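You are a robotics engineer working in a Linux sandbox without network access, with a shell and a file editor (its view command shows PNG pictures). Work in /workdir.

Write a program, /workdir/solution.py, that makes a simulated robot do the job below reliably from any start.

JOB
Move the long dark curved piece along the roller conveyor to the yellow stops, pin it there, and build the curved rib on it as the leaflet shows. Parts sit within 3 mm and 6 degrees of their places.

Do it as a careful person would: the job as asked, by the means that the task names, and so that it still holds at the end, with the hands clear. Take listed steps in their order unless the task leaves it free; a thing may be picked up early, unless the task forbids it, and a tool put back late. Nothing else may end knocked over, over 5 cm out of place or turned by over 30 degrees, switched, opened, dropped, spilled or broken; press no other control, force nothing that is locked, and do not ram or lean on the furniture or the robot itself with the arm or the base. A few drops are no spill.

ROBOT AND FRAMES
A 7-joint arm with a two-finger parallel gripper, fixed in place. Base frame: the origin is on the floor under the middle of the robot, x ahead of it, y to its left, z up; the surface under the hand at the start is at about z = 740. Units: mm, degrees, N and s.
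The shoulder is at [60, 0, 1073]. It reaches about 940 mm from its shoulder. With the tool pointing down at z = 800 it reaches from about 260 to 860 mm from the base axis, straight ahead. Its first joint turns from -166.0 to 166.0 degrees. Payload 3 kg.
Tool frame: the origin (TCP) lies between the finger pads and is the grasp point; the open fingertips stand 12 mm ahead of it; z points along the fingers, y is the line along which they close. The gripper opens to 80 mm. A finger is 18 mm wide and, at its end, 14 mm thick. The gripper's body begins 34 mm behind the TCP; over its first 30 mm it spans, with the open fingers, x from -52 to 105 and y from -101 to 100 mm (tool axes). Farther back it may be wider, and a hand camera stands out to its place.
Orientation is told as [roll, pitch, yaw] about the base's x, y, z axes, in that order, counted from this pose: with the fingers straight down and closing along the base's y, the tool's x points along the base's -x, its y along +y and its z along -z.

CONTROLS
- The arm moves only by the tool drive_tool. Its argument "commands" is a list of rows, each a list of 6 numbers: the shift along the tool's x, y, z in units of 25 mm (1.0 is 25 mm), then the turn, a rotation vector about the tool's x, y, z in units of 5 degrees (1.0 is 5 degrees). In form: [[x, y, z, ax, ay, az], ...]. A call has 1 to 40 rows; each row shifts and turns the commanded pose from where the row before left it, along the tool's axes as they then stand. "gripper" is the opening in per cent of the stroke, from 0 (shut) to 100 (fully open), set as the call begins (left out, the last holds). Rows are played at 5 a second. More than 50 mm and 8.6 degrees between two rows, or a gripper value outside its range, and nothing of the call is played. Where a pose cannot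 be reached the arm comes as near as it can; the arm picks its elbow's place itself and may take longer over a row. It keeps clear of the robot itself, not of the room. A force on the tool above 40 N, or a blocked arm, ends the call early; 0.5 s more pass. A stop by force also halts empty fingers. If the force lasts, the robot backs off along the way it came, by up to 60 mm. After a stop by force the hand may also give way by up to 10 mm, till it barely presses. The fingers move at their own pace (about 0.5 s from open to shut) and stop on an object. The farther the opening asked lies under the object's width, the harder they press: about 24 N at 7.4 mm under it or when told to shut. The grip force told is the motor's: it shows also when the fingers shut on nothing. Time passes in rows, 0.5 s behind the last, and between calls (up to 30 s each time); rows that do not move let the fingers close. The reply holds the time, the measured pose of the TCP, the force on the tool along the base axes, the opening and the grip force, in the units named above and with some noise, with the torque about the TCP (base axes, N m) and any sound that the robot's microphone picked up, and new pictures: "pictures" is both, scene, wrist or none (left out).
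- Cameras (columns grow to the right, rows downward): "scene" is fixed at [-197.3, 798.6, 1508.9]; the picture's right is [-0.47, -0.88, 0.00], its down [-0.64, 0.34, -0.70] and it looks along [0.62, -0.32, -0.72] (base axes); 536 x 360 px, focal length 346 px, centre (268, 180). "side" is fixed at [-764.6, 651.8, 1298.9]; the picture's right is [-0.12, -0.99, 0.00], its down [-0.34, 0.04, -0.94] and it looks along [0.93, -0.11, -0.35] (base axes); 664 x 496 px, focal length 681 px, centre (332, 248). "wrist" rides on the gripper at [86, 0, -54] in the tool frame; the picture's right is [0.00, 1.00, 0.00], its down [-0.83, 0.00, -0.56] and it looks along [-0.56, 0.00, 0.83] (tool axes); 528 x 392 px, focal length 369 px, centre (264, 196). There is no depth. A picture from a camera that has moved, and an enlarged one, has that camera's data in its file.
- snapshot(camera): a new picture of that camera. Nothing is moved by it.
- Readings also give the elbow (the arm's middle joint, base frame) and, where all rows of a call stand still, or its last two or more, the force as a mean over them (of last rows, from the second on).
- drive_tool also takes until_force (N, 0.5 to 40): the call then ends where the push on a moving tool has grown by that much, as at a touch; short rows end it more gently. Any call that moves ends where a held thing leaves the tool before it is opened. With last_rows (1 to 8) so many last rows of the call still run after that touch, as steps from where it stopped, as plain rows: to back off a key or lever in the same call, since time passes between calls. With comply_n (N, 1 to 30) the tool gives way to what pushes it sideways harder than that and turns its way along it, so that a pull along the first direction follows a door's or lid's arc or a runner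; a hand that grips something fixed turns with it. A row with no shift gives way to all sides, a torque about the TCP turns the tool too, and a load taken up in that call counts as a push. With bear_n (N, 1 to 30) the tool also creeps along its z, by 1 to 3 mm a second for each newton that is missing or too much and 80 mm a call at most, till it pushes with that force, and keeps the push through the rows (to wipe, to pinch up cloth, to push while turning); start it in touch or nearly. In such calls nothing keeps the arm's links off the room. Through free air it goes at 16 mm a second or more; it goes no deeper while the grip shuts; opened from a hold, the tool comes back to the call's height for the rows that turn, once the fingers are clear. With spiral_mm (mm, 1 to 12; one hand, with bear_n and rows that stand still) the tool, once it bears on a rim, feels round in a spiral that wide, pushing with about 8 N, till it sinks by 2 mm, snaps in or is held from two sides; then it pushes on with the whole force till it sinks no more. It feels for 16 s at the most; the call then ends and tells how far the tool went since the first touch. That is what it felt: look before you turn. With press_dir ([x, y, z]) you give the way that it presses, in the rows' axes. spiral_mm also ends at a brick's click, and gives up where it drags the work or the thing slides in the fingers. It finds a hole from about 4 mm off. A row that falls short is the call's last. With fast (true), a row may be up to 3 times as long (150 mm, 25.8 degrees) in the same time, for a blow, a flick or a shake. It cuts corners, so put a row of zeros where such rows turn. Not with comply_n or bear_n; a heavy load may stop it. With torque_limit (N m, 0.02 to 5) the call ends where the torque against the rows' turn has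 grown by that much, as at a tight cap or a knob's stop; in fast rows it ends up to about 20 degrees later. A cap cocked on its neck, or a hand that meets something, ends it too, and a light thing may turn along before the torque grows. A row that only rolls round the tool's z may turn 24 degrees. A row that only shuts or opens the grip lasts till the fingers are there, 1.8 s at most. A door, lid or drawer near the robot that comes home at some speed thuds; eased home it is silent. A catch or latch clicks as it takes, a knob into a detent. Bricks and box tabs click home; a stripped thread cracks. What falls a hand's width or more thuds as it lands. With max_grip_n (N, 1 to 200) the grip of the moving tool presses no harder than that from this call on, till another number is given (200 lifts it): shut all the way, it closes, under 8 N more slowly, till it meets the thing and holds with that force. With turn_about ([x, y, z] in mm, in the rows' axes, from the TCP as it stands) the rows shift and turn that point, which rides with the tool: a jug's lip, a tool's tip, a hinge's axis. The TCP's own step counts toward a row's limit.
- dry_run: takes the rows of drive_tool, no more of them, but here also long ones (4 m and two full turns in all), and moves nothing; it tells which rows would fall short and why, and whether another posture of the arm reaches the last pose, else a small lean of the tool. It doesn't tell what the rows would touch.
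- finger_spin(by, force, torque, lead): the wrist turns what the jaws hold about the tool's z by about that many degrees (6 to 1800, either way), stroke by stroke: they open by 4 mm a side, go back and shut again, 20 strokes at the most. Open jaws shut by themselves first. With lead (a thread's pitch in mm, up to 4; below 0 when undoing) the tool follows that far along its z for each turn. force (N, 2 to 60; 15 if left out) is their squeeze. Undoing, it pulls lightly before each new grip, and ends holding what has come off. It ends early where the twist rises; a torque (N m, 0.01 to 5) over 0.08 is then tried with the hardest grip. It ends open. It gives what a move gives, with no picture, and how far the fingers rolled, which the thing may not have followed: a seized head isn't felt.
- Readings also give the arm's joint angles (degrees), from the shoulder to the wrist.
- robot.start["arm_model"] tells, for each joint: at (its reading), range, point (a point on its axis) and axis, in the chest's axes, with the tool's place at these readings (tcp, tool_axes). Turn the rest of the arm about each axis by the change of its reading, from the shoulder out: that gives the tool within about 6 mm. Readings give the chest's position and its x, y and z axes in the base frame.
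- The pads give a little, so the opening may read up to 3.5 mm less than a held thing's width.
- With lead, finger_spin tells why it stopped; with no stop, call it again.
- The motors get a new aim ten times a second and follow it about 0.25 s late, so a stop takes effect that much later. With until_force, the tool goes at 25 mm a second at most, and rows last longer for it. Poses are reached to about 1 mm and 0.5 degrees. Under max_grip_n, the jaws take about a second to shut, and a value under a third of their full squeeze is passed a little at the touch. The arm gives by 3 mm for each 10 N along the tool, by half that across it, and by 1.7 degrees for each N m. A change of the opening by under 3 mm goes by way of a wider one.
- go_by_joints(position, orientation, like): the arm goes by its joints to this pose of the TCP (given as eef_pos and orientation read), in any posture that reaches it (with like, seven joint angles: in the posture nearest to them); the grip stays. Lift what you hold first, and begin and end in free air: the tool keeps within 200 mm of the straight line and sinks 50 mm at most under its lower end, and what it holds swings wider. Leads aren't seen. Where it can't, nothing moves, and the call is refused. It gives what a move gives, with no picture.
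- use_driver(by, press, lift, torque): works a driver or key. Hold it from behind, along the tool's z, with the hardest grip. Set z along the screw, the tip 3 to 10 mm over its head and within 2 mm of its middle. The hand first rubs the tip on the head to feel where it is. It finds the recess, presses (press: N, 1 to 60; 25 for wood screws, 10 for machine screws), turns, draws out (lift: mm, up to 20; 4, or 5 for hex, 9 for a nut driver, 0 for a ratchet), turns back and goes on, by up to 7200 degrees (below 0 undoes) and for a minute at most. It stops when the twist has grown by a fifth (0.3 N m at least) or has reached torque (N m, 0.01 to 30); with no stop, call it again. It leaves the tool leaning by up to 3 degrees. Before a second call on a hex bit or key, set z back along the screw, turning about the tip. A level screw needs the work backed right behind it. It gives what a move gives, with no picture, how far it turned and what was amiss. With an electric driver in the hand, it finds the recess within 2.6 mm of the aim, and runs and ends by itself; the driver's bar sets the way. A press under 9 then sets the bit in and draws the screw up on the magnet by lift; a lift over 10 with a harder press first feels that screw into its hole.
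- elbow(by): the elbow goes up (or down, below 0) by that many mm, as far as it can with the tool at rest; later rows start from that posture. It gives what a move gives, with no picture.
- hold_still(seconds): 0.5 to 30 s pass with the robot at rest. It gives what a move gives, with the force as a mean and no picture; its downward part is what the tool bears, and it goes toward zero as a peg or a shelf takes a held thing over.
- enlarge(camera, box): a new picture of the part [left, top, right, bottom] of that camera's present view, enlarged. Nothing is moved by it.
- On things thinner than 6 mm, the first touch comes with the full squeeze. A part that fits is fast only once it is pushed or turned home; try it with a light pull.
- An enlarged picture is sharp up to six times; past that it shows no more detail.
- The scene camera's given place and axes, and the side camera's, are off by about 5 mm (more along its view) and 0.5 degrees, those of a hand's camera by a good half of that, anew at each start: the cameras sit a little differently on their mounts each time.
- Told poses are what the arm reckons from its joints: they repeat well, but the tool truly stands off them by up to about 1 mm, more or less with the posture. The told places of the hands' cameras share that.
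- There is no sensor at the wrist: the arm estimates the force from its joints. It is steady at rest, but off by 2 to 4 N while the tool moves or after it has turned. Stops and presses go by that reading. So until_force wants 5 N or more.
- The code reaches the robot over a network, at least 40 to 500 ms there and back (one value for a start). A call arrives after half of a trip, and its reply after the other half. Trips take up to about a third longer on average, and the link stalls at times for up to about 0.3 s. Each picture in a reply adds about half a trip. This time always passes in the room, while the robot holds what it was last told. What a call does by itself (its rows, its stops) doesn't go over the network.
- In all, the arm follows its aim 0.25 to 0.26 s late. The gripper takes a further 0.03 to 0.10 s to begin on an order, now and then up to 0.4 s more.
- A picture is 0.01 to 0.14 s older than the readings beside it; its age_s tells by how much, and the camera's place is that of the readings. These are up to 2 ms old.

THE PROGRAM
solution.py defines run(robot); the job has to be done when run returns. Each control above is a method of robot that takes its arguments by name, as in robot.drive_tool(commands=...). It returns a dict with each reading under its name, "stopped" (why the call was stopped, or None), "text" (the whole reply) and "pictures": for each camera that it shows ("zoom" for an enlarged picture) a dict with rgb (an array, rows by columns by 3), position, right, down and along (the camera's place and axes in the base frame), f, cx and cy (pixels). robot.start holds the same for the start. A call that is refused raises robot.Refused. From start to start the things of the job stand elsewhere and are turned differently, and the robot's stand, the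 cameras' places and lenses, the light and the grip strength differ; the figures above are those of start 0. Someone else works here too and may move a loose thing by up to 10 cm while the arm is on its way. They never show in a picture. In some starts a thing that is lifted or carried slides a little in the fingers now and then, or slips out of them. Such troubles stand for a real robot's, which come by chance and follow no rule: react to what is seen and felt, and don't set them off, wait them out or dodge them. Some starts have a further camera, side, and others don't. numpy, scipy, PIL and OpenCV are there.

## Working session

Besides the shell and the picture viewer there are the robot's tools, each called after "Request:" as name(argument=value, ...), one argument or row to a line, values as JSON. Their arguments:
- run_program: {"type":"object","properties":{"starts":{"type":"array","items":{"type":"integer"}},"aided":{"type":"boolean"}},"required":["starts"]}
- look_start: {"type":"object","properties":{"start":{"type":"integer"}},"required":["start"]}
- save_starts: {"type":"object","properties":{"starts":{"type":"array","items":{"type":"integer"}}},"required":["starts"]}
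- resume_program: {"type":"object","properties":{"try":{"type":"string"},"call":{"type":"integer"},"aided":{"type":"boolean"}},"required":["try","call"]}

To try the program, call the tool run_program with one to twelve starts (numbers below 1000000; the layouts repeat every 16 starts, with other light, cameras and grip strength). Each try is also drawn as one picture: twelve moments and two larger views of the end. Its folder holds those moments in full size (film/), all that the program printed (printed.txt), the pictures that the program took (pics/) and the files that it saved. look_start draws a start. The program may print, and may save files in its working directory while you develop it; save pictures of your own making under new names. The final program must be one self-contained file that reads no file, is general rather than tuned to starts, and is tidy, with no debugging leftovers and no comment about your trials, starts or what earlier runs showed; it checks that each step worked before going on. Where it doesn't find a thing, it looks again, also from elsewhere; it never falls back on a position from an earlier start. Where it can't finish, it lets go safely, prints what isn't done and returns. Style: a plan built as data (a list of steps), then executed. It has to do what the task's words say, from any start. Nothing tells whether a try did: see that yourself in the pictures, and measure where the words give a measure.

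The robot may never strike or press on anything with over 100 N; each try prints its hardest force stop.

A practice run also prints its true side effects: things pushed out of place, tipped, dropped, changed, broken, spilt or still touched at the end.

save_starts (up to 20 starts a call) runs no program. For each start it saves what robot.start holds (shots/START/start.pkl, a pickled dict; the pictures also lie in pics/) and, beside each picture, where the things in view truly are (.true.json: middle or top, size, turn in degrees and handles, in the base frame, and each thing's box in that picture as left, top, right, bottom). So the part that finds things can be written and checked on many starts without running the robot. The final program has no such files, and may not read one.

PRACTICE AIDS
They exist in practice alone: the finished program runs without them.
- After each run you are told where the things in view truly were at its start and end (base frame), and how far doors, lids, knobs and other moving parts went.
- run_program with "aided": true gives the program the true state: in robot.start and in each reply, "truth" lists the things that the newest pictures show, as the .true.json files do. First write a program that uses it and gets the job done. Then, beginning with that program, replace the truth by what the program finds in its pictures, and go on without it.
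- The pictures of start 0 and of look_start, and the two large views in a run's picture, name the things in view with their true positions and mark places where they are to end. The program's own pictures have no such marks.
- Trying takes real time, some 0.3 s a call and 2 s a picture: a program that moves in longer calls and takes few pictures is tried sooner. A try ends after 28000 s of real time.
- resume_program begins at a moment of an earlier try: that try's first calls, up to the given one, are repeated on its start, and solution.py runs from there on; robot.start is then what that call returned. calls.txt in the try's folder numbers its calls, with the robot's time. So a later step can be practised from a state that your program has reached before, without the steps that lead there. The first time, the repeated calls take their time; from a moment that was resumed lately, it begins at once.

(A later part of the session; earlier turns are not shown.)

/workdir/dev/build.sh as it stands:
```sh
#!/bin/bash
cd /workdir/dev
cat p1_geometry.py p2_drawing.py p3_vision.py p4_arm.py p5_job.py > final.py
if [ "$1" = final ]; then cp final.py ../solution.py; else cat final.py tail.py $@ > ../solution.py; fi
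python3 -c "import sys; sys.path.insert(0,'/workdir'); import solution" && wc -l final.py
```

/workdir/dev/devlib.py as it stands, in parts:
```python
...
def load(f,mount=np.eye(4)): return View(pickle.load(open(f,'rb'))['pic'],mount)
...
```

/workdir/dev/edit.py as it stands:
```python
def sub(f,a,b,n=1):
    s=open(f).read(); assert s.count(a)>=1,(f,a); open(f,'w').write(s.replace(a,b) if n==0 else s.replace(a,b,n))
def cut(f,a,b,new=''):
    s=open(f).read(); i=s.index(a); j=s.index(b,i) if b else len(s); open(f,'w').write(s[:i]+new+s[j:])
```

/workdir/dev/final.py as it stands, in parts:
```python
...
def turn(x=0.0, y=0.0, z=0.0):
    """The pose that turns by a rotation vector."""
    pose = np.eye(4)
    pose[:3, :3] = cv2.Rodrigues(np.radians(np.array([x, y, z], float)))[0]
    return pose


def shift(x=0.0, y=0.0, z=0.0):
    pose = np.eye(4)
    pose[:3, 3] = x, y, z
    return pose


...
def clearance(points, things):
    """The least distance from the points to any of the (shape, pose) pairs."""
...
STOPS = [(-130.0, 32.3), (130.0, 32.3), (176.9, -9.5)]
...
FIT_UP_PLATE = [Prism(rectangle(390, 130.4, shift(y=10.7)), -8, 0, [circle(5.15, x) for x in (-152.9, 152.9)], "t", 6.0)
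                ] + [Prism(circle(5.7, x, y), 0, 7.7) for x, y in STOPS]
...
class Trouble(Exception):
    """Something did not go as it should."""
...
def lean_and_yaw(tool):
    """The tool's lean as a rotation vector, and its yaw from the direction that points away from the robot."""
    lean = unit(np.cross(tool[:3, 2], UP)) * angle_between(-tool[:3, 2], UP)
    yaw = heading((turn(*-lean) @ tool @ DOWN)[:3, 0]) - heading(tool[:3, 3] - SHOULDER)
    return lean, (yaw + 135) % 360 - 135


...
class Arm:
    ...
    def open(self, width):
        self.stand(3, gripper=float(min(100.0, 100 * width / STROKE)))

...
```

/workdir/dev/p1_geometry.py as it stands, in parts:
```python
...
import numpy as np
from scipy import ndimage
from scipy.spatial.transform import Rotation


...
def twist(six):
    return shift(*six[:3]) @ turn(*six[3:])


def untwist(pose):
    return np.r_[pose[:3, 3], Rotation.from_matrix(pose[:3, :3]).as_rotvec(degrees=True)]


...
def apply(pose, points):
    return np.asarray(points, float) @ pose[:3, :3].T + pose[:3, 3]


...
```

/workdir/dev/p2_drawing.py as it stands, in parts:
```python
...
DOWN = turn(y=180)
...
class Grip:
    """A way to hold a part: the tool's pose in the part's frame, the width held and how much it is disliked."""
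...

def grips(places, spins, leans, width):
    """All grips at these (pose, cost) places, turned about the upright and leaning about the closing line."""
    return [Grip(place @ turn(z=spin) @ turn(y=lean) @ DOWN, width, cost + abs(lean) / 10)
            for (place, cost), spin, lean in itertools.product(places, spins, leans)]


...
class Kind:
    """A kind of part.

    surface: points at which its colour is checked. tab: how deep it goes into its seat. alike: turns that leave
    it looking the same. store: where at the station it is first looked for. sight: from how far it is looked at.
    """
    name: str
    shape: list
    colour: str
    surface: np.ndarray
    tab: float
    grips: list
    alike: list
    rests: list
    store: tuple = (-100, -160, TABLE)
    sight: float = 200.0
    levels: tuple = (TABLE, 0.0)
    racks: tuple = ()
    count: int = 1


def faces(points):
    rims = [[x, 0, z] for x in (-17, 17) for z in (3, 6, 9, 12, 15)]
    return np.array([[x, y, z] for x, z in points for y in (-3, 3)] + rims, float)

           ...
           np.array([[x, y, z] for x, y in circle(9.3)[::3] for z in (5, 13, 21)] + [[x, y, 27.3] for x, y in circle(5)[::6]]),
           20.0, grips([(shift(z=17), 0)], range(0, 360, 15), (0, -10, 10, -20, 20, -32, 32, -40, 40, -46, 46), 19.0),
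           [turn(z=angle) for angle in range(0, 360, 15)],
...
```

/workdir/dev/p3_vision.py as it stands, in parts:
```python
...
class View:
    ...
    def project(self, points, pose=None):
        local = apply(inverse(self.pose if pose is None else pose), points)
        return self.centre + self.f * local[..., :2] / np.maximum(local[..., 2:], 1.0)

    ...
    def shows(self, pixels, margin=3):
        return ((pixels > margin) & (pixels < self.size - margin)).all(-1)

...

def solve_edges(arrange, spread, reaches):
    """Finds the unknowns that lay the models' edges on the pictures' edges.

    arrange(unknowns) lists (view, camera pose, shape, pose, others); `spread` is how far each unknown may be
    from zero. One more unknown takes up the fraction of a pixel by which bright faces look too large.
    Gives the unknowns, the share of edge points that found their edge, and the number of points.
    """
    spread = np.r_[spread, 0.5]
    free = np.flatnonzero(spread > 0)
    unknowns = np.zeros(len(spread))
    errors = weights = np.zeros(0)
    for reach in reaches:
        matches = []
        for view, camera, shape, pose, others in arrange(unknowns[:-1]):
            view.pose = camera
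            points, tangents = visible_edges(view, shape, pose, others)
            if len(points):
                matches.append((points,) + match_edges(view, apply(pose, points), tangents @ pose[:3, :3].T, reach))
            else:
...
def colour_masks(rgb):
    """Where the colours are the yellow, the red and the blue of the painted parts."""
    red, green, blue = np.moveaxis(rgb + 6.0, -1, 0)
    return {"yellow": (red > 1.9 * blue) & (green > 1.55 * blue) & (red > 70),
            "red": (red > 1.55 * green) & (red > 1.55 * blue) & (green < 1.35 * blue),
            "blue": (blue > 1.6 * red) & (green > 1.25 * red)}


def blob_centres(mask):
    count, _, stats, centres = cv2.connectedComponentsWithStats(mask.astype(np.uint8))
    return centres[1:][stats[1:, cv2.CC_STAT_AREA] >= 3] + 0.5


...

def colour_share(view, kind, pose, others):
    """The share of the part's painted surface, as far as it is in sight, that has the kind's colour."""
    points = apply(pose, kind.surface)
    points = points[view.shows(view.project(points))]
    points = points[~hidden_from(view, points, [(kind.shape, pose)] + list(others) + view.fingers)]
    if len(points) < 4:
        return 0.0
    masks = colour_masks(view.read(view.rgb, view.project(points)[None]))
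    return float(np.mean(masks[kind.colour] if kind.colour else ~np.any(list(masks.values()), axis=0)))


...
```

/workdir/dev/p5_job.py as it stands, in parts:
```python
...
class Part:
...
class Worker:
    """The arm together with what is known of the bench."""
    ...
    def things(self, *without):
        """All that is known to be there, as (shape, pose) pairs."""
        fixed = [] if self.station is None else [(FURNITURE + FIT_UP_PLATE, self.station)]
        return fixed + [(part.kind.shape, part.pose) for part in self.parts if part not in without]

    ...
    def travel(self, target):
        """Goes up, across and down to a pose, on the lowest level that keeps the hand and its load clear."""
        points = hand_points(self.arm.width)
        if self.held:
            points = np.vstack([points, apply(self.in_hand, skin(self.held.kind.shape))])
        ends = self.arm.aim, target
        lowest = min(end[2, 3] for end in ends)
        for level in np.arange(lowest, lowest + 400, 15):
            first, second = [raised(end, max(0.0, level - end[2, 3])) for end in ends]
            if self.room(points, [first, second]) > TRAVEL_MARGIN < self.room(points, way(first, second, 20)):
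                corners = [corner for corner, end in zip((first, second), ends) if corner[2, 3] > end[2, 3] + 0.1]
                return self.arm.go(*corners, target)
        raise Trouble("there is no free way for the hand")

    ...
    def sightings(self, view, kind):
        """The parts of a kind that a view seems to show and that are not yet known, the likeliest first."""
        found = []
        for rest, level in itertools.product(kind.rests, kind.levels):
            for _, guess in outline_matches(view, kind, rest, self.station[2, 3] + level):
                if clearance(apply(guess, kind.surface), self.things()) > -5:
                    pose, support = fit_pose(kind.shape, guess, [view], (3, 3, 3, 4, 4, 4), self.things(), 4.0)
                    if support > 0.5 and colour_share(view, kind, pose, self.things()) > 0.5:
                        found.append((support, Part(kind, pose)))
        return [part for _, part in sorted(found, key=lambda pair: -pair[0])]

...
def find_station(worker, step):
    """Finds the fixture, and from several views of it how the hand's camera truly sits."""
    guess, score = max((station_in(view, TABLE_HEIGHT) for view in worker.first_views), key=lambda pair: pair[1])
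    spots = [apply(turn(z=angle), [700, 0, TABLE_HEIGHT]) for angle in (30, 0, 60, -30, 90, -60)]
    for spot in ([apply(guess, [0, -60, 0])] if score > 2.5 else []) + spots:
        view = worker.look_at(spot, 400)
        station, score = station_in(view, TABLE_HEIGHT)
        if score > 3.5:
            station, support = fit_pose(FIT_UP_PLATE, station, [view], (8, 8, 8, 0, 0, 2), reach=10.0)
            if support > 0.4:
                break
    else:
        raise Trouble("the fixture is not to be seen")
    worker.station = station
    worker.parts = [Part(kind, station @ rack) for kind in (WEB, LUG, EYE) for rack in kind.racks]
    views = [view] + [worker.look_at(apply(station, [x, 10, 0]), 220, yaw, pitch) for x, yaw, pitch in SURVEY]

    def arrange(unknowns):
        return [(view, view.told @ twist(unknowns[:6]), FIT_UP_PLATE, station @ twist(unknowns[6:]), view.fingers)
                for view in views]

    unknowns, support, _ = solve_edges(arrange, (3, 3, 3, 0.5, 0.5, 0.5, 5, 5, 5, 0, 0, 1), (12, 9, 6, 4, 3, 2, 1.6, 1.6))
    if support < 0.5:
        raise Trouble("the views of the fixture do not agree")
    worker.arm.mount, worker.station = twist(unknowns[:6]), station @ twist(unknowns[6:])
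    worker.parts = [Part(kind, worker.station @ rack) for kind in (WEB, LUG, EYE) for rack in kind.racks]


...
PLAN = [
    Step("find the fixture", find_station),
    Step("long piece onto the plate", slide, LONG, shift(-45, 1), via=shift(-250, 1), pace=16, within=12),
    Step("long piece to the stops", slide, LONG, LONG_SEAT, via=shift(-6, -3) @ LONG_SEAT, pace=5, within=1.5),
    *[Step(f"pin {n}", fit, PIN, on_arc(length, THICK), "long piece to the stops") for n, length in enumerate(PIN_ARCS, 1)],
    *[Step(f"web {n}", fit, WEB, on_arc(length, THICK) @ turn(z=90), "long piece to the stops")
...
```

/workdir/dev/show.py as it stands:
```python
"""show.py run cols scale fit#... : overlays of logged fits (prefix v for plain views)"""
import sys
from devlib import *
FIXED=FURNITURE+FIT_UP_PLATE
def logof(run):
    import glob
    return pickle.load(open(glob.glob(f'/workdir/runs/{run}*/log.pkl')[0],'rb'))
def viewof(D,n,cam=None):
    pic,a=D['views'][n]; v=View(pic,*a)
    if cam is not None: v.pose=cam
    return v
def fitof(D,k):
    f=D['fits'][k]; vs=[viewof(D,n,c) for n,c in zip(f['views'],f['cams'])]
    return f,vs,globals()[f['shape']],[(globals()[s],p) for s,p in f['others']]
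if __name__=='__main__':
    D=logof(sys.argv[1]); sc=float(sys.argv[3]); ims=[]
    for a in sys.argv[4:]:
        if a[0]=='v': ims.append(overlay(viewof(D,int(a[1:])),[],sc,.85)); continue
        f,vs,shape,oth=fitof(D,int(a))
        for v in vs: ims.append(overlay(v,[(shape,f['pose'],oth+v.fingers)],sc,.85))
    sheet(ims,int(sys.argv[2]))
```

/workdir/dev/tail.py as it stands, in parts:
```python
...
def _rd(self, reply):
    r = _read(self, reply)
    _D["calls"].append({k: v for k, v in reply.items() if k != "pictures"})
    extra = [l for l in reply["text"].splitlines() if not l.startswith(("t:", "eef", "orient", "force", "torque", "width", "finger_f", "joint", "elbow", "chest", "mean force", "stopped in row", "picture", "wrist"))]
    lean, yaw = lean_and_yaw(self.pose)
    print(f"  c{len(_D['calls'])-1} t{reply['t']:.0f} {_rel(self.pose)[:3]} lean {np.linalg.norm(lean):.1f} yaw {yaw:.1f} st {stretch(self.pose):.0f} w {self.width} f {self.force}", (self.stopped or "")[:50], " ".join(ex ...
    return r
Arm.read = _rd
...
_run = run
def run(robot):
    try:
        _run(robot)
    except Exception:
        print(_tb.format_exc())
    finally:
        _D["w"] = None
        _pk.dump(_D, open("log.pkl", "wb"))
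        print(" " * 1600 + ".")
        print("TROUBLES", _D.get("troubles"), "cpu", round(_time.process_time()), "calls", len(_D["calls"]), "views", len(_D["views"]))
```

View /workdir/t.png

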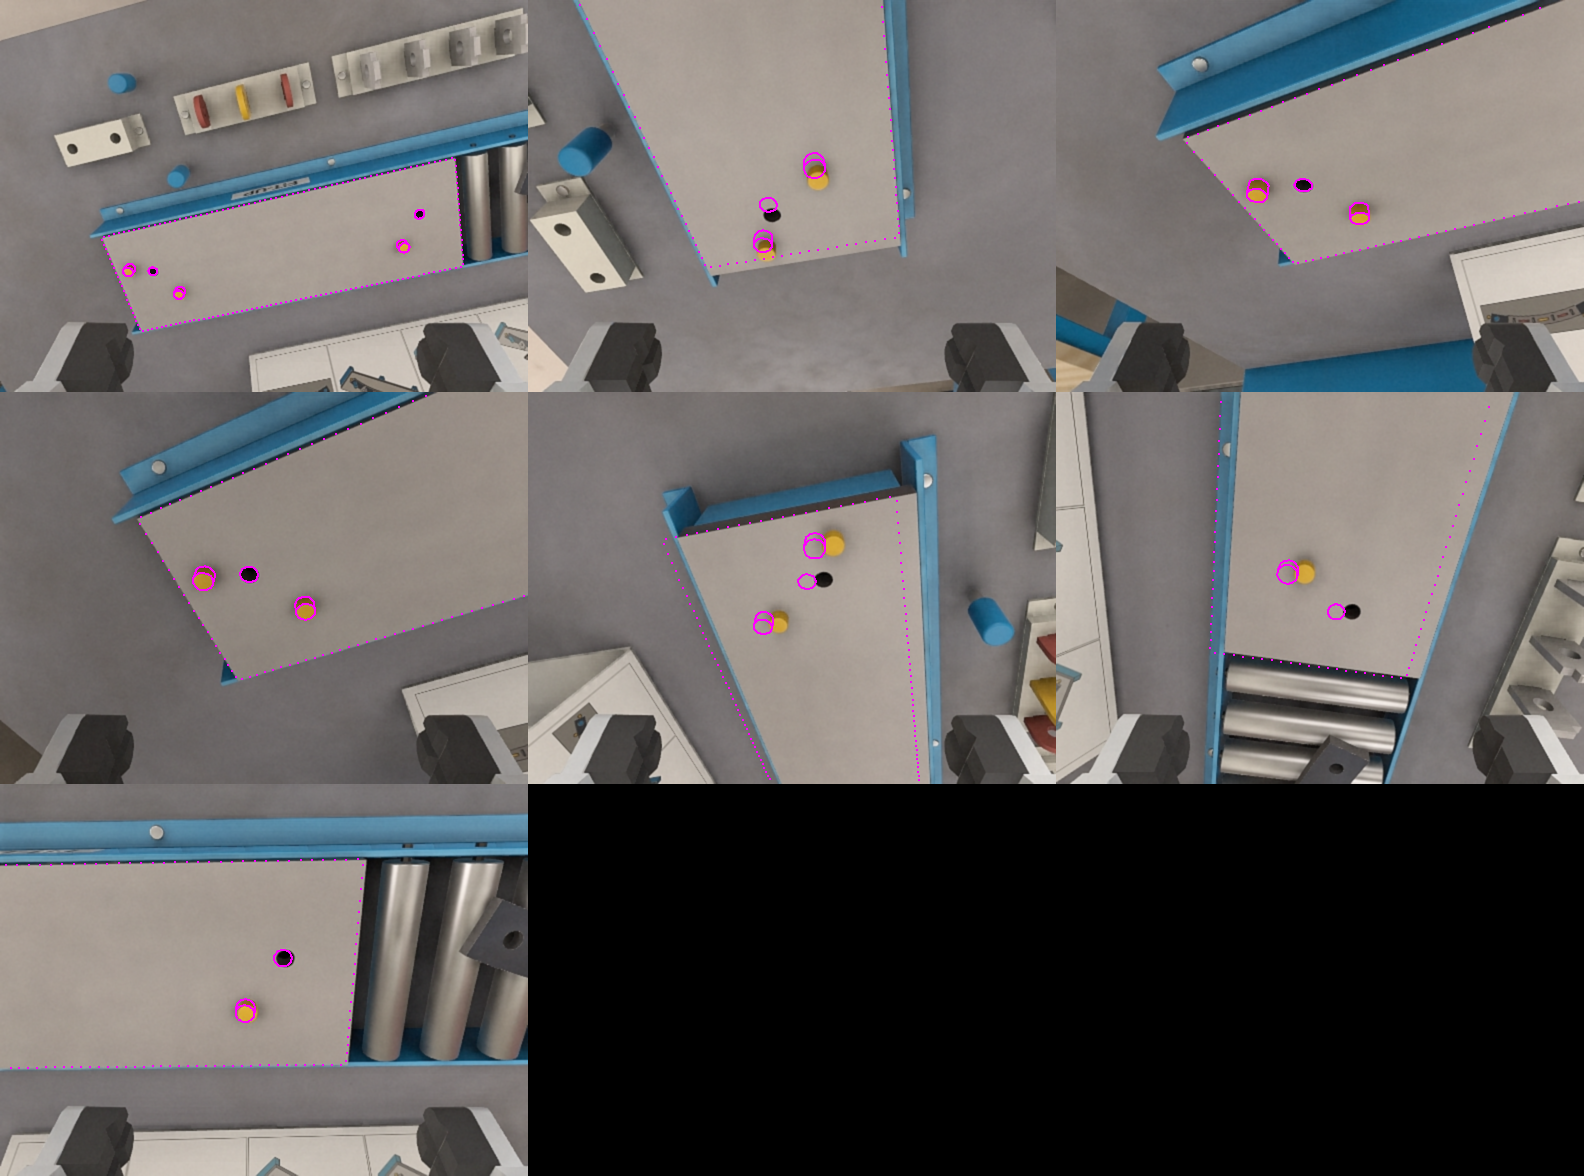

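```bash
cd /workdir/dev && python3 - <<'E'
from edit import *
sub('p1_geometry.py','from scipy import ndimage\n','from scipy import ndimage\nfrom scipy.optimize import least_squares\n')
sub('p3_vision.py','def colour_share(','''def calibrate(views, station):
    """The camera's mount and the station's pose that suit all these views, and how well the worst view then fits."""
    spread = np.array([3, 3, 3, 0.5, 0.5, 0.5, 5, 5, 5, 1e-3, 1e-3, 1])
    stops = np.array([[x, y, 5.0] for x, y in STOPS])
    sighted = []
    for view in views:
        blobs = blob_centres(colour_masks(view.rgb)["yellow"])
        for stop, pixel in zip(stops, view.project(apply(station, stops))):
            misses = np.linalg.norm(blobs - pixel, axis=1)
            if view.shows(pixel, 30) and (misses < 40).any():
                sighted.append((view, stop, blobs[misses.argmin()]))

    def stop_misses(unknowns):
        misses = [view.project(apply(station @ twist(unknowns[6:]), stop), view.told @ twist(unknowns[:6])) - blob
                  for view, stop, blob in sighted]
        return np.concatenate(misses + [unknowns / spread])

    def arrange(unknowns):
        return [(view, view.told @ twist(unknowns[:6]), FIT_UP_PLATE, station @ twist(unknowns[6:]), view.fingers)
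                for view in views]

    rough = least_squares(stop_misses, np.zeros(12), loss="soft_l1", x_scale=spread).x
    unknowns, _, _ = solve_edges(arrange, spread, (6, 5, 4, 3, 2, 1.6, 1.6), rough)
    worst = min(solve_edges(lambda _: [scene], [], [2.0])[1] for scene in arrange(unknowns))
    return twist(unknowns[:6]), station @ twist(unknowns[6:]), worst


def colour_share(''')
sub('p3_vision.py','def solve_edges(arrange, spread, reaches):','def solve_edges(arrange, spread, reaches, guess=0.0):')
sub('p3_vision.py','    unknowns = np.zeros(len(spread))\n','    unknowns = np.r_[np.zeros(len(spread) - 1) + guess, 0.0]\n')
cut('p5_job.py','    def arrange(unknowns):','    worker.parts = [Part(kind, worker.station @ rack)','''    worker.arm.mount, worker.station, worst = calibrate(views, station)
    if worst < 0.5:
        raise Trouble("the views of the fixture do not agree")
''')
E
cat > a1.py <<'E'
from show import *
np.set_printoptions(precision=2,suppress=True,linewidth=200)
import time
for r in (1,2,3,8,9,12):
    D=logof(f'015_start{r}/..//015_start{r}'[:len(f'015_start{r}')]+'/../'+f'015_start{r}') if 0 else pickle.load(open(f'/workdir/runs/015_start{r}/log.pkl','rb'))
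    f=D['fits'][0]; n0=f['views'][0]
    vs=[viewof(D,n) for n in range(n0,n0+7)]
    t=time.time()
    m,s,w=calibrate(vs,f['pose'])
    print(r,untwist(m),untwist(s),round(w,2),round(time.time()-t,1), [round(solve_edges(lambda _:[(v,v.told@m,FIT_UP_PLATE,s,v.fingers)],[],[2.0])[1],2) for v in vs], vs[0].f)
E
python3 a1.py; sed -i "s|glob.glob(f'/workdir/runs/{run}\*/log.pkl')\[0\]|sorted(glob.glob(f'/workdir/runs/{run}*/log.pkl'),key=len)[0]|" show.py; grep -n glob show.py; grep -v "^  c" ../runs/015_start9/printed.txt | cut -c1-170 | tail -50
```

```text
1 [1.28 0.77 0.91 0.13 0.09 0.33] [702.86 285.9  788.8    0.    -0.   -45.02] 0.89 0.2 [0.97, 0.99, 1.0, 0.89, 0.9, 0.98, 0.91] 368.9
2 [ 2.56 -0.16  5.77 -0.08  0.05  0.13] [596.74 391.87 787.61   0.     0.   -44.98] 0.89 0.2 [0.99, 0.99, 1.0, 0.97, 1.0, 0.99, 0.89] 368.9
3 [ 0.85 -3.07 -0.92 -0.14  0.02 -0.14] [597.85 391.78 789.17   0.     0.   -44.99] 0.86 0.2 [0.99, 1.0, 1.0, 0.98, 1.0, 1.0, 0.86] 368.9
8 [ 1.18 -0.28  4.61 -0.1  -0.16 -0.1 ] [631.92 498.66 787.3    0.     0.   -45.01] 0.93 0.3 [0.99, 0.98, 0.93, 1.0, 0.99, 0.98, 0.96] 368.9
9 [-0.68  0.13 -0.25 -0.   -0.12 -0.17] [738.21 392.07 786.17   0.     0.   -44.91] 0.85 0.4 [0.97, 1.0, 1.0, 1.0, 0.85, 0.99, 0.93] 368.9
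12 [-2.4  -3.29  1.52  0.5  -0.26 -0.1 ] [667.4  392.63 787.86   0.     0.   -45.01] 0.87 0.3 [0.98, 1.0, 1.0, 0.99, 1.0, 0.99, 0.87] 368.9
6:    import glob
7:    return pickle.load(open(sorted(glob.glob(f'/workdir/runs/{run}*/log.pkl'),key=len)[0],'rb'))
14:    return f,vs,globals()[f['shape']],[(globals()[s],p) for s,p in f['others']]
   fit#18 PIN_SHAPE v[18] sup 0.60 at [ 18.23 -76.83   9.24   0.32  90.97  -0.22] moved [ 0.21 -0.74  0.66 -1.97  0.98  0.04]
   fit#19 PIN_SHAPE v[18] sup 0.67 at [ 45.18 -74.29   9.72  -1.56  91.49   1.37] moved [-0.27  1.88 -0.59  2.63  1.51 -0.06]
   fit#20 PIN_SHAPE v[18] sup 0.54 at [ -10.    -76.88    9.32  127.55    0.82 -126.38] moved [ 0.13  0.61 -0.73  0.22  0.53 -0.05]
   fit#21 PIN_SHAPE v[18] sup 0.67 at [  26.16  -76.98    9.5   126.91    0.91 -126.81] moved [-0.05  0.65 -0.12  0.07  0.05  0.01]
   fit#22 PIN_SHAPE v[18, 19] sup 0.83 at [ 184.99 -239.07  -27.45    0.44   -0.06   44.13] moved [-0.11  0.33  0.93  1.24  0.68 -1.06]
   fit#23 PIN_SHAPE v[18, 20] sup 0.62 at [  25.88  -79.12   12.92 -124.43   -0.23  129.89] moved [-3.42  2.13  0.31  0.81 -2.51 -0.22]
   fit#24 PIN_SHAPE v[18, 21] sup 0.50 at [ 45.12 -73.58   8.21  -1.42  92.01   0.97] moved [ 1.51  0.72  0.    0.35  0.52 -0.15]
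   fit#25 PIN_SHAPE v[18, 22] sup 0.63 at [ 18.42 -76.2    6.33  -1.34  91.29   0.66] moved [ 2.91  0.63  0.24 -1.6   0.32 -0.51]
   fit#26 PIN_SHAPE v[18, 23] sup 0.49 at [ 37.4  -92.05  19.97  -1.89   1.82  45.32] moved [0.19 0.66 0.09 0.57 0.53 0.34]
   fit#27 PIN_SHAPE v[18, 24] sup 0.58 at [  -8.89  -75.5     5.33  127.69   -1.13 -126.14] moved [ 4.01 -1.36 -1.09  0.82  0.17  0.94]
   fit#28 PIN_SHAPE v[18, 25] sup 0.43 at [-15.69 -88.72  19.54  -1.34   0.03  44.96] moved [-0.    0.09 -0.28 -0.36  0.46  0.03]
   fit#29 PIN_SHAPE v[18, 26] sup 0.37 at [-87.42 -95.88  22.44   0.56  -0.2   44.97] moved [ 0.02 -0.26  1.89  1.03 -1.36  0.09]
   fit#30 PIN_SHAPE v[27] sup 0.91 at [ 185.24 -238.9   -27.86    0.      0.     44.13] moved [ 0.3  -0.05 -0.41  0.    0.   -0.  ]
   fit#31 PIN_SHAPE v[28] sup 0.69 at [-153.16    0.35   42.2     0.07   -0.16   79.63] moved [-0.04  0.61  0.06  0.01  0.03  0.01]
   fit#32 LONG_SHAPE v[28] sup 0.98 at [-0.49 26.74  0.3   0.    0.   -0.17] moved [-0.47  0.45 -0.35  0.    0.    0.03]
   fit#33 PIN_SHAPE v[29] sup 0.91 at [-153.38    0.69    7.7     0.9    -0.42   79.71] moved [ 0.28 -0.03 -0.6   0.39 -0.83  0.02]
== pin 2 (call 74, cpu 22)
   fit#34 PIN_SHAPE v[30] sup 0.59 at [ 35.4  -70.77 -28.46  -0.27   0.96  45.02] moved [-1.14  1.17 -0.46  0.11  0.96  0.11]
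   fit#35 PIN_SHAPE v[30] sup 0.43 at [163.95 -72.3  -28.06  -4.15  -0.59  44.92] moved [-0.18 -2.67 -0.06 -3.96  1.01  0.02]
   fit#36 PIN_SHAPE v[30] sup 0.47 at [-29.39 -70.36 -28.73   0.02  -0.7   44.88] moved [ 0.28 -1.79 -0.73 -0.24 -0.63 -0.03]
   fit#37 PIN_SHAPE v[30] sup 0.33 at [156.39 -85.43 -27.92  -0.66   0.1   44.89] moved [ 0.2   0.37  0.08 -0.55  0.34 -0.03]
   fit#38 PIN_SHAPE v[30] sup 0.68 at [ 37.19 -91.96  19.83  -1.54   1.7   44.89] moved [ 0.02  1.44 -0.17 -0.76  2.11 -0.01]
   fit#39 PIN_SHAPE v[30] sup 0.48 at [145.05 -91.67  20.24  -0.09   0.17  44.83] moved [ 0.61 -0.51  0.24 -0.02  0.19 -0.09]
   fit#40 PIN_SHAPE v[30] sup 0.62 at [-16.04 -88.47  20.33  -0.43   0.11  44.96] moved [ 1.78  0.49  0.33 -0.34  0.26  0.05]
   fit#41 PIN_SHAPE v[30] sup 0.50 at [-88.4  -94.57  20.65   0.91  -1.68  44.88] moved [ 1.23  1.26  0.65  0.19 -1.85 -0.03]
   fit#42 PIN_SHAPE v[30] sup 0.65 at [ 18.24 -76.99   9.41   0.39  91.53  -0.32] moved [ 0.04 -0.55 -0.9  -1.86  1.53  0.01]
   fit#43 PIN_SHAPE v[30] sup 0.52 at [ 45.48 -77.09   9.25  -5.58  88.65   5.66] moved [ 0.2  -0.51 -0.62 -2.69 -1.22  0.  ]
   fit#44 PIN_SHAPE v[30] sup 0.65 at [  25.7   -76.84    9.08  126.34    0.84 -127.45] moved [ 0.37  0.8  -0.22  0.14 -0.5   0.  ]
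   fit#45 PIN_SHAPE v[30] sup 0.56 at [ -10.64  -76.83    9.17  126.47    0.95 -127.32] moved [ 0.28  0.86 -0.64  0.09 -0.39 -0.05]
   fit#46 PIN_SHAPE v[30, 31] sup 0.46 at [ 37.01 -91.76  19.21  -1.77   2.16  44.82] moved [ 0.03  0.28 -0.61 -0.04  0.5  -0.06]
   fit#47 PIN_SHAPE v[30, 32] sup 0.63 at [ 18.43 -77.05   7.22  -1.7   91.51   1.06] moved [ 2.19 -0.05  0.25 -2.19 -0.01 -0.48]
   fit#48 PIN_SHAPE v[30, 33] sup 0.56 at [  25.94  -78.57   11.55  124.21    0.17 -130.1 ] moved [-2.48  1.74 -0.19  0.6  -2.16 -0.01]
   fit#49 PIN_SHAPE v[30, 34] sup 0.42 at [-15.31 -89.13  22.38   0.06  -0.79  44.8 ] moved [ 0.03 -0.99  2.04  0.11 -0.99 -0.16]
   fit#50 PIN_SHAPE v[30, 35] sup 0.40 at [ 34.85 -69.81 -29.15   0.83   0.91  44.92] moved [ 0.31  1.07 -0.7   0.98 -0.45 -0.1 ]
   fit#51 PIN_SHAPE v[30, 36] sup 0.56 at [  -9.97  -78.94   12.58  122.12    2.13 -130.82] moved [-3.42  2.11 -0.62 -0.88 -3.56 -0.21]
   fit#52 PIN_SHAPE v[30, 37] sup 0.39 at [ 44.65 -75.85   9.39  -5.43  93.56   4.95] moved [-0.16  1.33 -0.66  0.62  4.9  -0.06]
   fit#53 PIN_SHAPE v[38] sup 0.91 at [-149.04  -68.12  -28.08   -0.32   -0.48   44.83] moved [ 0.51  0.6  -0.08 -0.47 -0.31 -0.08]
   fit#54 PIN_SHAPE v[38] sup 0.46 at [-36.82 -70.67 -28.41   0.29  -0.58  44.91] moved [-0.82 -0.44 -0.41  0.05 -0.63 -0.  ]
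   fit#55 PIN_SHAPE v[38] sup 0.38 at [-136.99  -27.03   19.57    0.58    0.81   44.93] moved [ 0.07 -0.5  -0.43  0.82  0.51  0.02]
   fit#56 PIN_SHAPE v[38] sup 0.57 at [-131.42  -89.94   20.38    1.31    2.26   44.86] moved [-0.4   1.01  0.38  2.02  1.55 -0.05]
   fit#57 PIN_SHAPE v[38] sup 0.41 at [  52.7  -104.51   19.84   -0.99   -0.38   44.92] moved [-0.3   0.7  -0.16 -1.03  0.02  0.01]
   fit#58 PIN_SHAPE v[38] sup 0.55 at [ 10.06 -76.99   9.5    1.24  88.74  -1.25] moved [-0.05 -0.54  0.4  -0.72 -1.26  0.02]
   fit#59 PIN_SHAPE v[38] sup 0.61 at [  18.88  -76.97    9.37  128.41    0.58 -125.67] moved [ 0.08  0.97 -0.05  0.41  1.24 -0.02]
   fit#60 PIN_SHAPE v[38] sup 0.52 at [ -16.46  -77.19    9.62  126.95    2.67 -125.23] moved [-0.17  0.53  0.64 -1.49  0.78 -0.04]
   fit#61 PIN_SHAPE v[38] sup 0.55 at [ 38.09 -77.19   9.79   1.33  88.8   -1.3 ] moved [-0.34 -0.7   0.16 -0.63 -1.2   0.04]
   fit#62 PIN_SHAPE v[38, 39] sup 0.86 at [-147.18  -70.25  -22.69    0.25   -0.33   44.48] moved [-0.16 -2.87  5.37  0.57 -0.08 -0.35]
!! trouble: the locating pin cannot be gripped where it is
Not done: pin 2: the locating pin cannot be gripped where it is
                                                                                                                                                                          
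TROUBLES ['pin 2: the locating pin cannot be gripped where it is'] cpu 35 calls 96 views 41
```

```bash
cd /workdir/dev && python3 - <<'E'
from edit import *
sub('p2_drawing.py','''def grips(places, spins, leans, width):
    """All grips at these (pose, cost) places, turned about the upright and leaning about the closing line."""
    return [Grip(place @ turn(z=spin) @ turn(y=lean) @ DOWN, width, cost + abs(lean) / 10)
            for (place, cost), spin, lean in itertools.product(places, spins, leans)]
''','''def grips(places, spins, leans, width, backs=(0,)):
    """All grips at these (pose, cost) places, turned about the upright, leaning about the closing line, drawn back."""
    return [Grip(place @ turn(z=spin) @ turn(y=lean) @ DOWN @ shift(z=-back), width, cost + abs(lean) / 10 + back / 3)
            for (place, cost), spin, lean, back in itertools.product(places, spins, leans, backs)]
''')
sub('p2_drawing.py','(0, -10, 10, -20, 20, -32, 32, -40, 40, -46, 46), 19.0)','(0, -10, 10, -20, 20, -32, 32, -40, 40, -46, 46), 19.0, (0, 5, 9))')
sub('p2_drawing.py','''    count: int = 1
''','''    count: int = 1

    @functools.cached_property
    def skin(self):
        return skin(self.shape)
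''')
sub('p5_job.py','skin(self.held.kind.shape)','self.held.kind.skin')
sub('p5_job.py','if clearance(apply(guess, kind.surface), self.things()) > -5:','if -6 < clearance(apply(guess, kind.skin), self.things()) < 2:')
cut('p5_job.py','def run(robot):',None,'''def run(robot):
    worker = Worker(robot)
    for step in PLAN:
        for _ in range(3):
            try:
                step.action(worker, step)
                break
            except Trouble as trouble:
                print(f"{step.name}: {trouble}")
                if worker.held:
                    return
        else:
            print(f"Not done: {step.name}")
            return
''')
sub('tail.py','''    lean, yaw = lean_and_yaw(self.pose)
''','''    lean, yaw = lean_and_yaw(self.pose)
    extra = [l for l in extra if not l.startswith(("truth", "true"))]
''')
E
./build.sh; python3 - <<'E'
import json
for s in (13,6,12):
    for t in json.load(open(f'/workdir/shots/{s}/pics/000_scene.true.json')) if 1 else []:
        print(s,t) if s==13 else None
E
```

```text
1047 final.py
13 time_s
13 things
```

Request:
run_program(
  starts=[4,5,6,7,9,10,11,12,13,14,15],
  aided=true,
)

```text
start 4: the program ran to its end; ended at 463 s after 202 calls; force stops 0; side effects: none; picture: runs/016_start4/film.png
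truly, at the start (base frame, mm): long dark curved piece middle [292.0, 695.0, 792.0], turned -45.0 degrees; short curved strip middle [119.0, 632.0, 756.0], turned -34.0 degrees; web plate middle [298.0, 466.0, 771.0], turned 45.0 degrees; web plate middle [330.0, 433.0, 771.0], turned 45.0 degrees; web plate middle [363.0, 401.0, 771.0], turned 45.0 degrees; web plate middle [395.0, 368.0, 771.0], turned 45.0 degrees; fixing lug middle [455.0, 308.0, 764.0], turned 45.0 degrees; lifting eye middle [488.0, 276.0, 773.0], turned 45.0 degrees; fixing lug middle [520.0, 243.0, 764.0], turned 45.0 degrees; locating pin middle [629.0, 182.0, 764.0], turned 129.0 degrees; locating pin middle [711.0, 182.0, 764.0], turned -32.0 degrees; conveyor roller middle [364.0, 640.0, 776.0], turned to -0.0 degrees (shut 0.0, open 360.0); conveyor roller middle [336.0, 668.0, 776.0], turned to -0.0 degrees (shut 0.0, open 360.0); conveyor roller middle [392.0, 612.0, 776.0], turned to 0.0 degrees (shut 0.0, open 360.0); conveyor roller middle [308.0, 697.0, 776.0], turned to -0.0 degrees (shut 0.0, open 360.0); conveyor roller middle [421.0, 583.0, 776.0], turned to 0.0 degrees (shut 0.0, open 360.0)
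truly, at the end (base frame, mm): long dark curved piece middle [605.0, 400.0, 792.0], turned -45.0 degrees; short curved strip middle [611.0, 407.0, 840.0], turned -45.0 degrees; web plate middle [677.0, 337.0, 816.0], turned 33.0 degrees; web plate middle [638.0, 388.0, 816.0], turned 41.0 degrees; web plate middle [593.0, 434.0, 816.0], turned 49.0 degrees; web plate middle [542.0, 472.0, 816.0], turned 57.0 degrees; fixing lug middle [568.0, 454.0, 857.0], turned -37.0 degrees; lifting eye middle [617.0, 412.0, 866.0], turned -45.0 degrees; fixing lug middle [659.0, 364.0, 857.0], turned -53.0 degrees; locating pin middle [489.0, 500.0, 800.0], turned 148.0 degrees; locating pin middle [705.0, 284.0, 800.0], turned -52.0 degrees; conveyor roller middle [449.0, 555.0, 776.0], turned to 1156.3 degrees (shut 0.0, open 360.0); curved rib leaflet middle [631.0, 690.0, 873.0], turned -45.0 degrees; conveyor roller middle [421.0, 583.0, 776.0], turned to 1293.0 degrees (shut 0.0, open 360.0); conveyor roller middle [392.0, 612.0, 776.0], turned to 1179.1 degrees (shut 0.0, open 360.0); conveyor roller middle [364.0, 640.0, 776.0], turned to 1104.4 degrees (shut 0.0, open 360.0)
truly, parts that move: conveyor roller turns from 0 (shut) to 360 (open) degrees: -0 at the start, -0 to 1104.4 on the way, 1104.4 at the end; conveyor roller turns from 0 (shut) to 360 (open) degrees: -0 at the start, -0.6 to 946.9 on the way, 946.9 at the end; conveyor roller turns from 0 (shut) to 360 (open) degrees: 0 at the start, 0 to 1179.1 on the way, 1179.1 at the end; conveyor roller turns from 0 (shut) to 360 (open) degrees: -0 at the start, -0.8 to 779.4 on the way, 779.4 at the end; conveyor roller turns from 0 (shut) to 360 (open) degrees: 0 at the start, 0 to 1293 on the way, 1293 at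 the end; conveyor roller turns from 0 (shut) to 360 (open) degrees: 0 at the start, 0 to 1156.3 on the way, 1156.3 at the end; conveyor roller turns from 0 (shut) to 360 (open) degrees: 0 at the start, 0 to 1156.3 on the way, 1156.3 at the end; conveyor roller turns from 0 (shut) to 360 (open) degrees: -0.4 at the start, -0.4 to 608.1 on the way, 608.1 at the end
w 33.8 f [ 1.5  3.  -4.1]  
   fit#81 EYE_SHAPE v[56] sup 0.97 at [-0.23 28.58 77.5  -0.15 -0.06  0.34] moved [-0.35  0.11 -0.11 -0.    0.06 -0.07]
   fit#82 STRIP_SHAPE v[56] sup 0.91 at [-0.37 28.09 47.92 -0.   -0.    0.03] moved [ 0.2  -0.12 -0.03  0.    0.    0.01]
  c198 t456 [-0.08 28.07 94.68] lean 0.1 yaw 8.3 st 605 w 33.8 f [-0.1  2.2 -5.2]  
  c199 t458 [ 0.13 28.28 83.38] lean 0.0 yaw 8.3 st 605 w 33.8 f [ 1.1 -0.5  1.4] stopped in row 7: the force on the tool changed by 
  c200 t460 [ 0.2  28.21 83.48] lean 0.0 yaw 8.3 st 605 w 47.8 f [2.3 0.1 1. ]  
  c201 t462 [  0.2   28.92 133.18] lean 0.0 yaw 8.3 st 608 w 47.8 f [2.1 1.5 0.4]  
  c202 t462 [  0.2   28.92 133.18] lean 0.0 yaw 8.3 st 608 w 47.8 f [1.7 0.9 0. ]  
   fit#83 EYE_SHAPE v[57] sup 0.96 at [-0.15 28.78 55.39 -0.01 -0.11 -0.18] moved [ 0.22  0.69 -0.53 -0.01 -0.11 -0.21]
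                                                                                                                                                                                                                                                                                                                                                                                                                                                                                                                                                                                                                                                                                                                                                                                                                                                                                                                                                                                                                                                                                                                                                                                                                                                                                                                                                                                                                                                                                                                                                                                                                                                                .
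TROUBLES None cpu 105 calls 203 views 58

start 5: the program ran to its end; ended at 450 s after 199 calls; force stops 0; side effects: none; picture: runs/016_start5/film.png
truly, at the start (base frame, mm): long dark curved piece middle [363.0, 624.0, 792.0], turned -45.0 degrees; short curved strip middle [261.0, 525.0, 756.0], turned -47.0 degrees; web plate middle [368.0, 395.0, 771.0], turned 45.0 degrees; web plate middle [401.0, 363.0, 771.0], turned 45.0 degrees; web plate middle [434.0, 330.0, 771.0], turned 45.0 degrees; web plate middle [466.0, 298.0, 771.0], turned 45.0 degrees; fixing lug middle [526.0, 237.0, 764.0], turned 45.0 degrees; lifting eye middle [559.0, 205.0, 773.0], turned 45.0 degrees; fixing lug middle [591.0, 172.0, 764.0], turned 45.0 degrees; locating pin middle [422.0, 231.0, 764.0], turned -94.0 degrees; locating pin middle [565.0, 325.0, 768.0], turned 176.0 degrees; conveyor roller middle [520.0, 484.0, 776.0], turned to 0.0 degrees (shut 0.0, open 360.0); conveyor roller middle [492.0, 513.0, 776.0], turned to 0.0 degrees (shut 0.0, open 360.0); conveyor roller middle [463.0, 541.0, 776.0], turned to 0.0 degrees (shut 0.0, open 360.0); conveyor roller middle [435.0, 569.0, 776.0], turned to -0.0 degrees (shut 0.0, open 360.0); conveyor roller middle [407.0, 597.0, 776.0], turned to -0.0 degrees (shut 0.0, open 360.0)
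truly, at the end (base frame, mm): long dark curved piece middle [675.0, 329.0, 792.0], turned -45.0 degrees; short curved strip middle [682.0, 336.0, 840.0], turned -45.0 degrees; web plate middle [747.0, 267.0, 816.0], turned 33.0 degrees; web plate middle [709.0, 318.0, 816.0], turned 41.0 degrees; web plate middle [663.0, 363.0, 816.0], turned 49.0 degrees; web plate middle [612.0, 401.0, 816.0], turned 57.0 degrees; fixing lug middle [639.0, 383.0, 857.0], turned -37.0 degrees; lifting eye middle [622.0, 155.0, 749.0], turned -36.0 degrees; fixing lug middle [729.0, 293.0, 857.0], turned 127.0 degrees; locating pin middle [776.0, 213.0, 800.0], turned -114.0 degrees; locating pin middle [560.0, 429.0, 800.0], turned -163.0 degrees; conveyor roller middle [520.0, 484.0, 776.0], turned to 1496.3 degrees (shut 0.0, open 360.0); conveyor roller middle [492.0, 513.0, 776.0], turned to 768.6 degrees (shut 0.0, open 360.0); conveyor roller middle [463.0, 541.0, 776.0], turned to 725.4 degrees (shut 0.0, open 360.0); curved rib leaflet middle [682.0, 644.0, 873.0], turned -48.0 degrees; conveyor roller middle [435.0, 569.0, 776.0], turned to 741.1 degrees (shut 0.0, open 360.0)
truly, parts that move: conveyor roller turns from 0 (shut) to 360 (open) degrees: 0 at the start, 0 to 1496.3 on the way, 1496.3 at the end; conveyor roller turns from 0 (shut) to 360 (open) degrees: 0 at the start, -0.8 to 768.6 on the way, 768.6 at the end; conveyor roller turns from 0 (shut) to 360 (open) degrees: 0 at the start, -0.1 to 725.4 on the way, 725.4 at the end; conveyor roller turns from 0 (shut) to 360 (open) degrees: -0 at the start, -0.8 to 741.1 on the way, 741.1 at the end; conveyor roller turns from 0 (shut) to 360 (open) degrees: -0 at the start, -1.7 to 756.4 on the way, 756.4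 at the end; conveyor roller turns from 0 (shut) to 360 (open) degrees: 0 at the start, 0 to 0 on the way, 0 at the end; conveyor roller turns from 0 (shut) to 360 (open) degrees: -0 at the start, -2 to 746.4 on the way, 746.4 at the end; conveyor roller turns from 0 (shut) to 360 (open) degrees: -0.4 at the start, -0.4 to 604 on the way, 604 at the end
58.22   -9.29] lean 0.1 yaw -67.2 st 460 w 47.3 f [ 1.2 -1.   2.6]  
  c196 t444 [   6.08 -158.29   -9.29] lean 0.1 yaw -67.5 st 460 w 33.8 f [ 1.1 -1.3  2.2]  
  c197 t445 [   5.93 -157.44    5.81] lean 0.1 yaw -67.5 st 459 w 33.8 f [ 0.1  1.2 -0.1]  
  c198 t449 [ 0.5   2.65 98.41] lean 0.2 yaw 4.7 st 603 w 0.0 f [-1.2  5.9 -3.2] stopped in row 15: the held thing left the tool; t 
!! trouble: the arm did not arrive (stopped in row 15: the held thing left the tool; the commanded pose is now the measured one)
  c199 t450 [ 0.64  2.51 98.71] lean 0.1 yaw 4.8 st 602 w 0.0 f [-0.6  7.  -2.6]  
lifting eye: the arm did not arrive (stopped in row 15: the held thing left the tool; the commanded pose is now the measured one)
                                                                                                                                                                                                                                                                                                                                                                                                                                                                                                                                                                                                                                                                                                                                                                                                                                                                                                                                                                                                                                                                                                                                                                                                                                                                                                                                                                    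                                                                                                                                                                                                                                                                                            .
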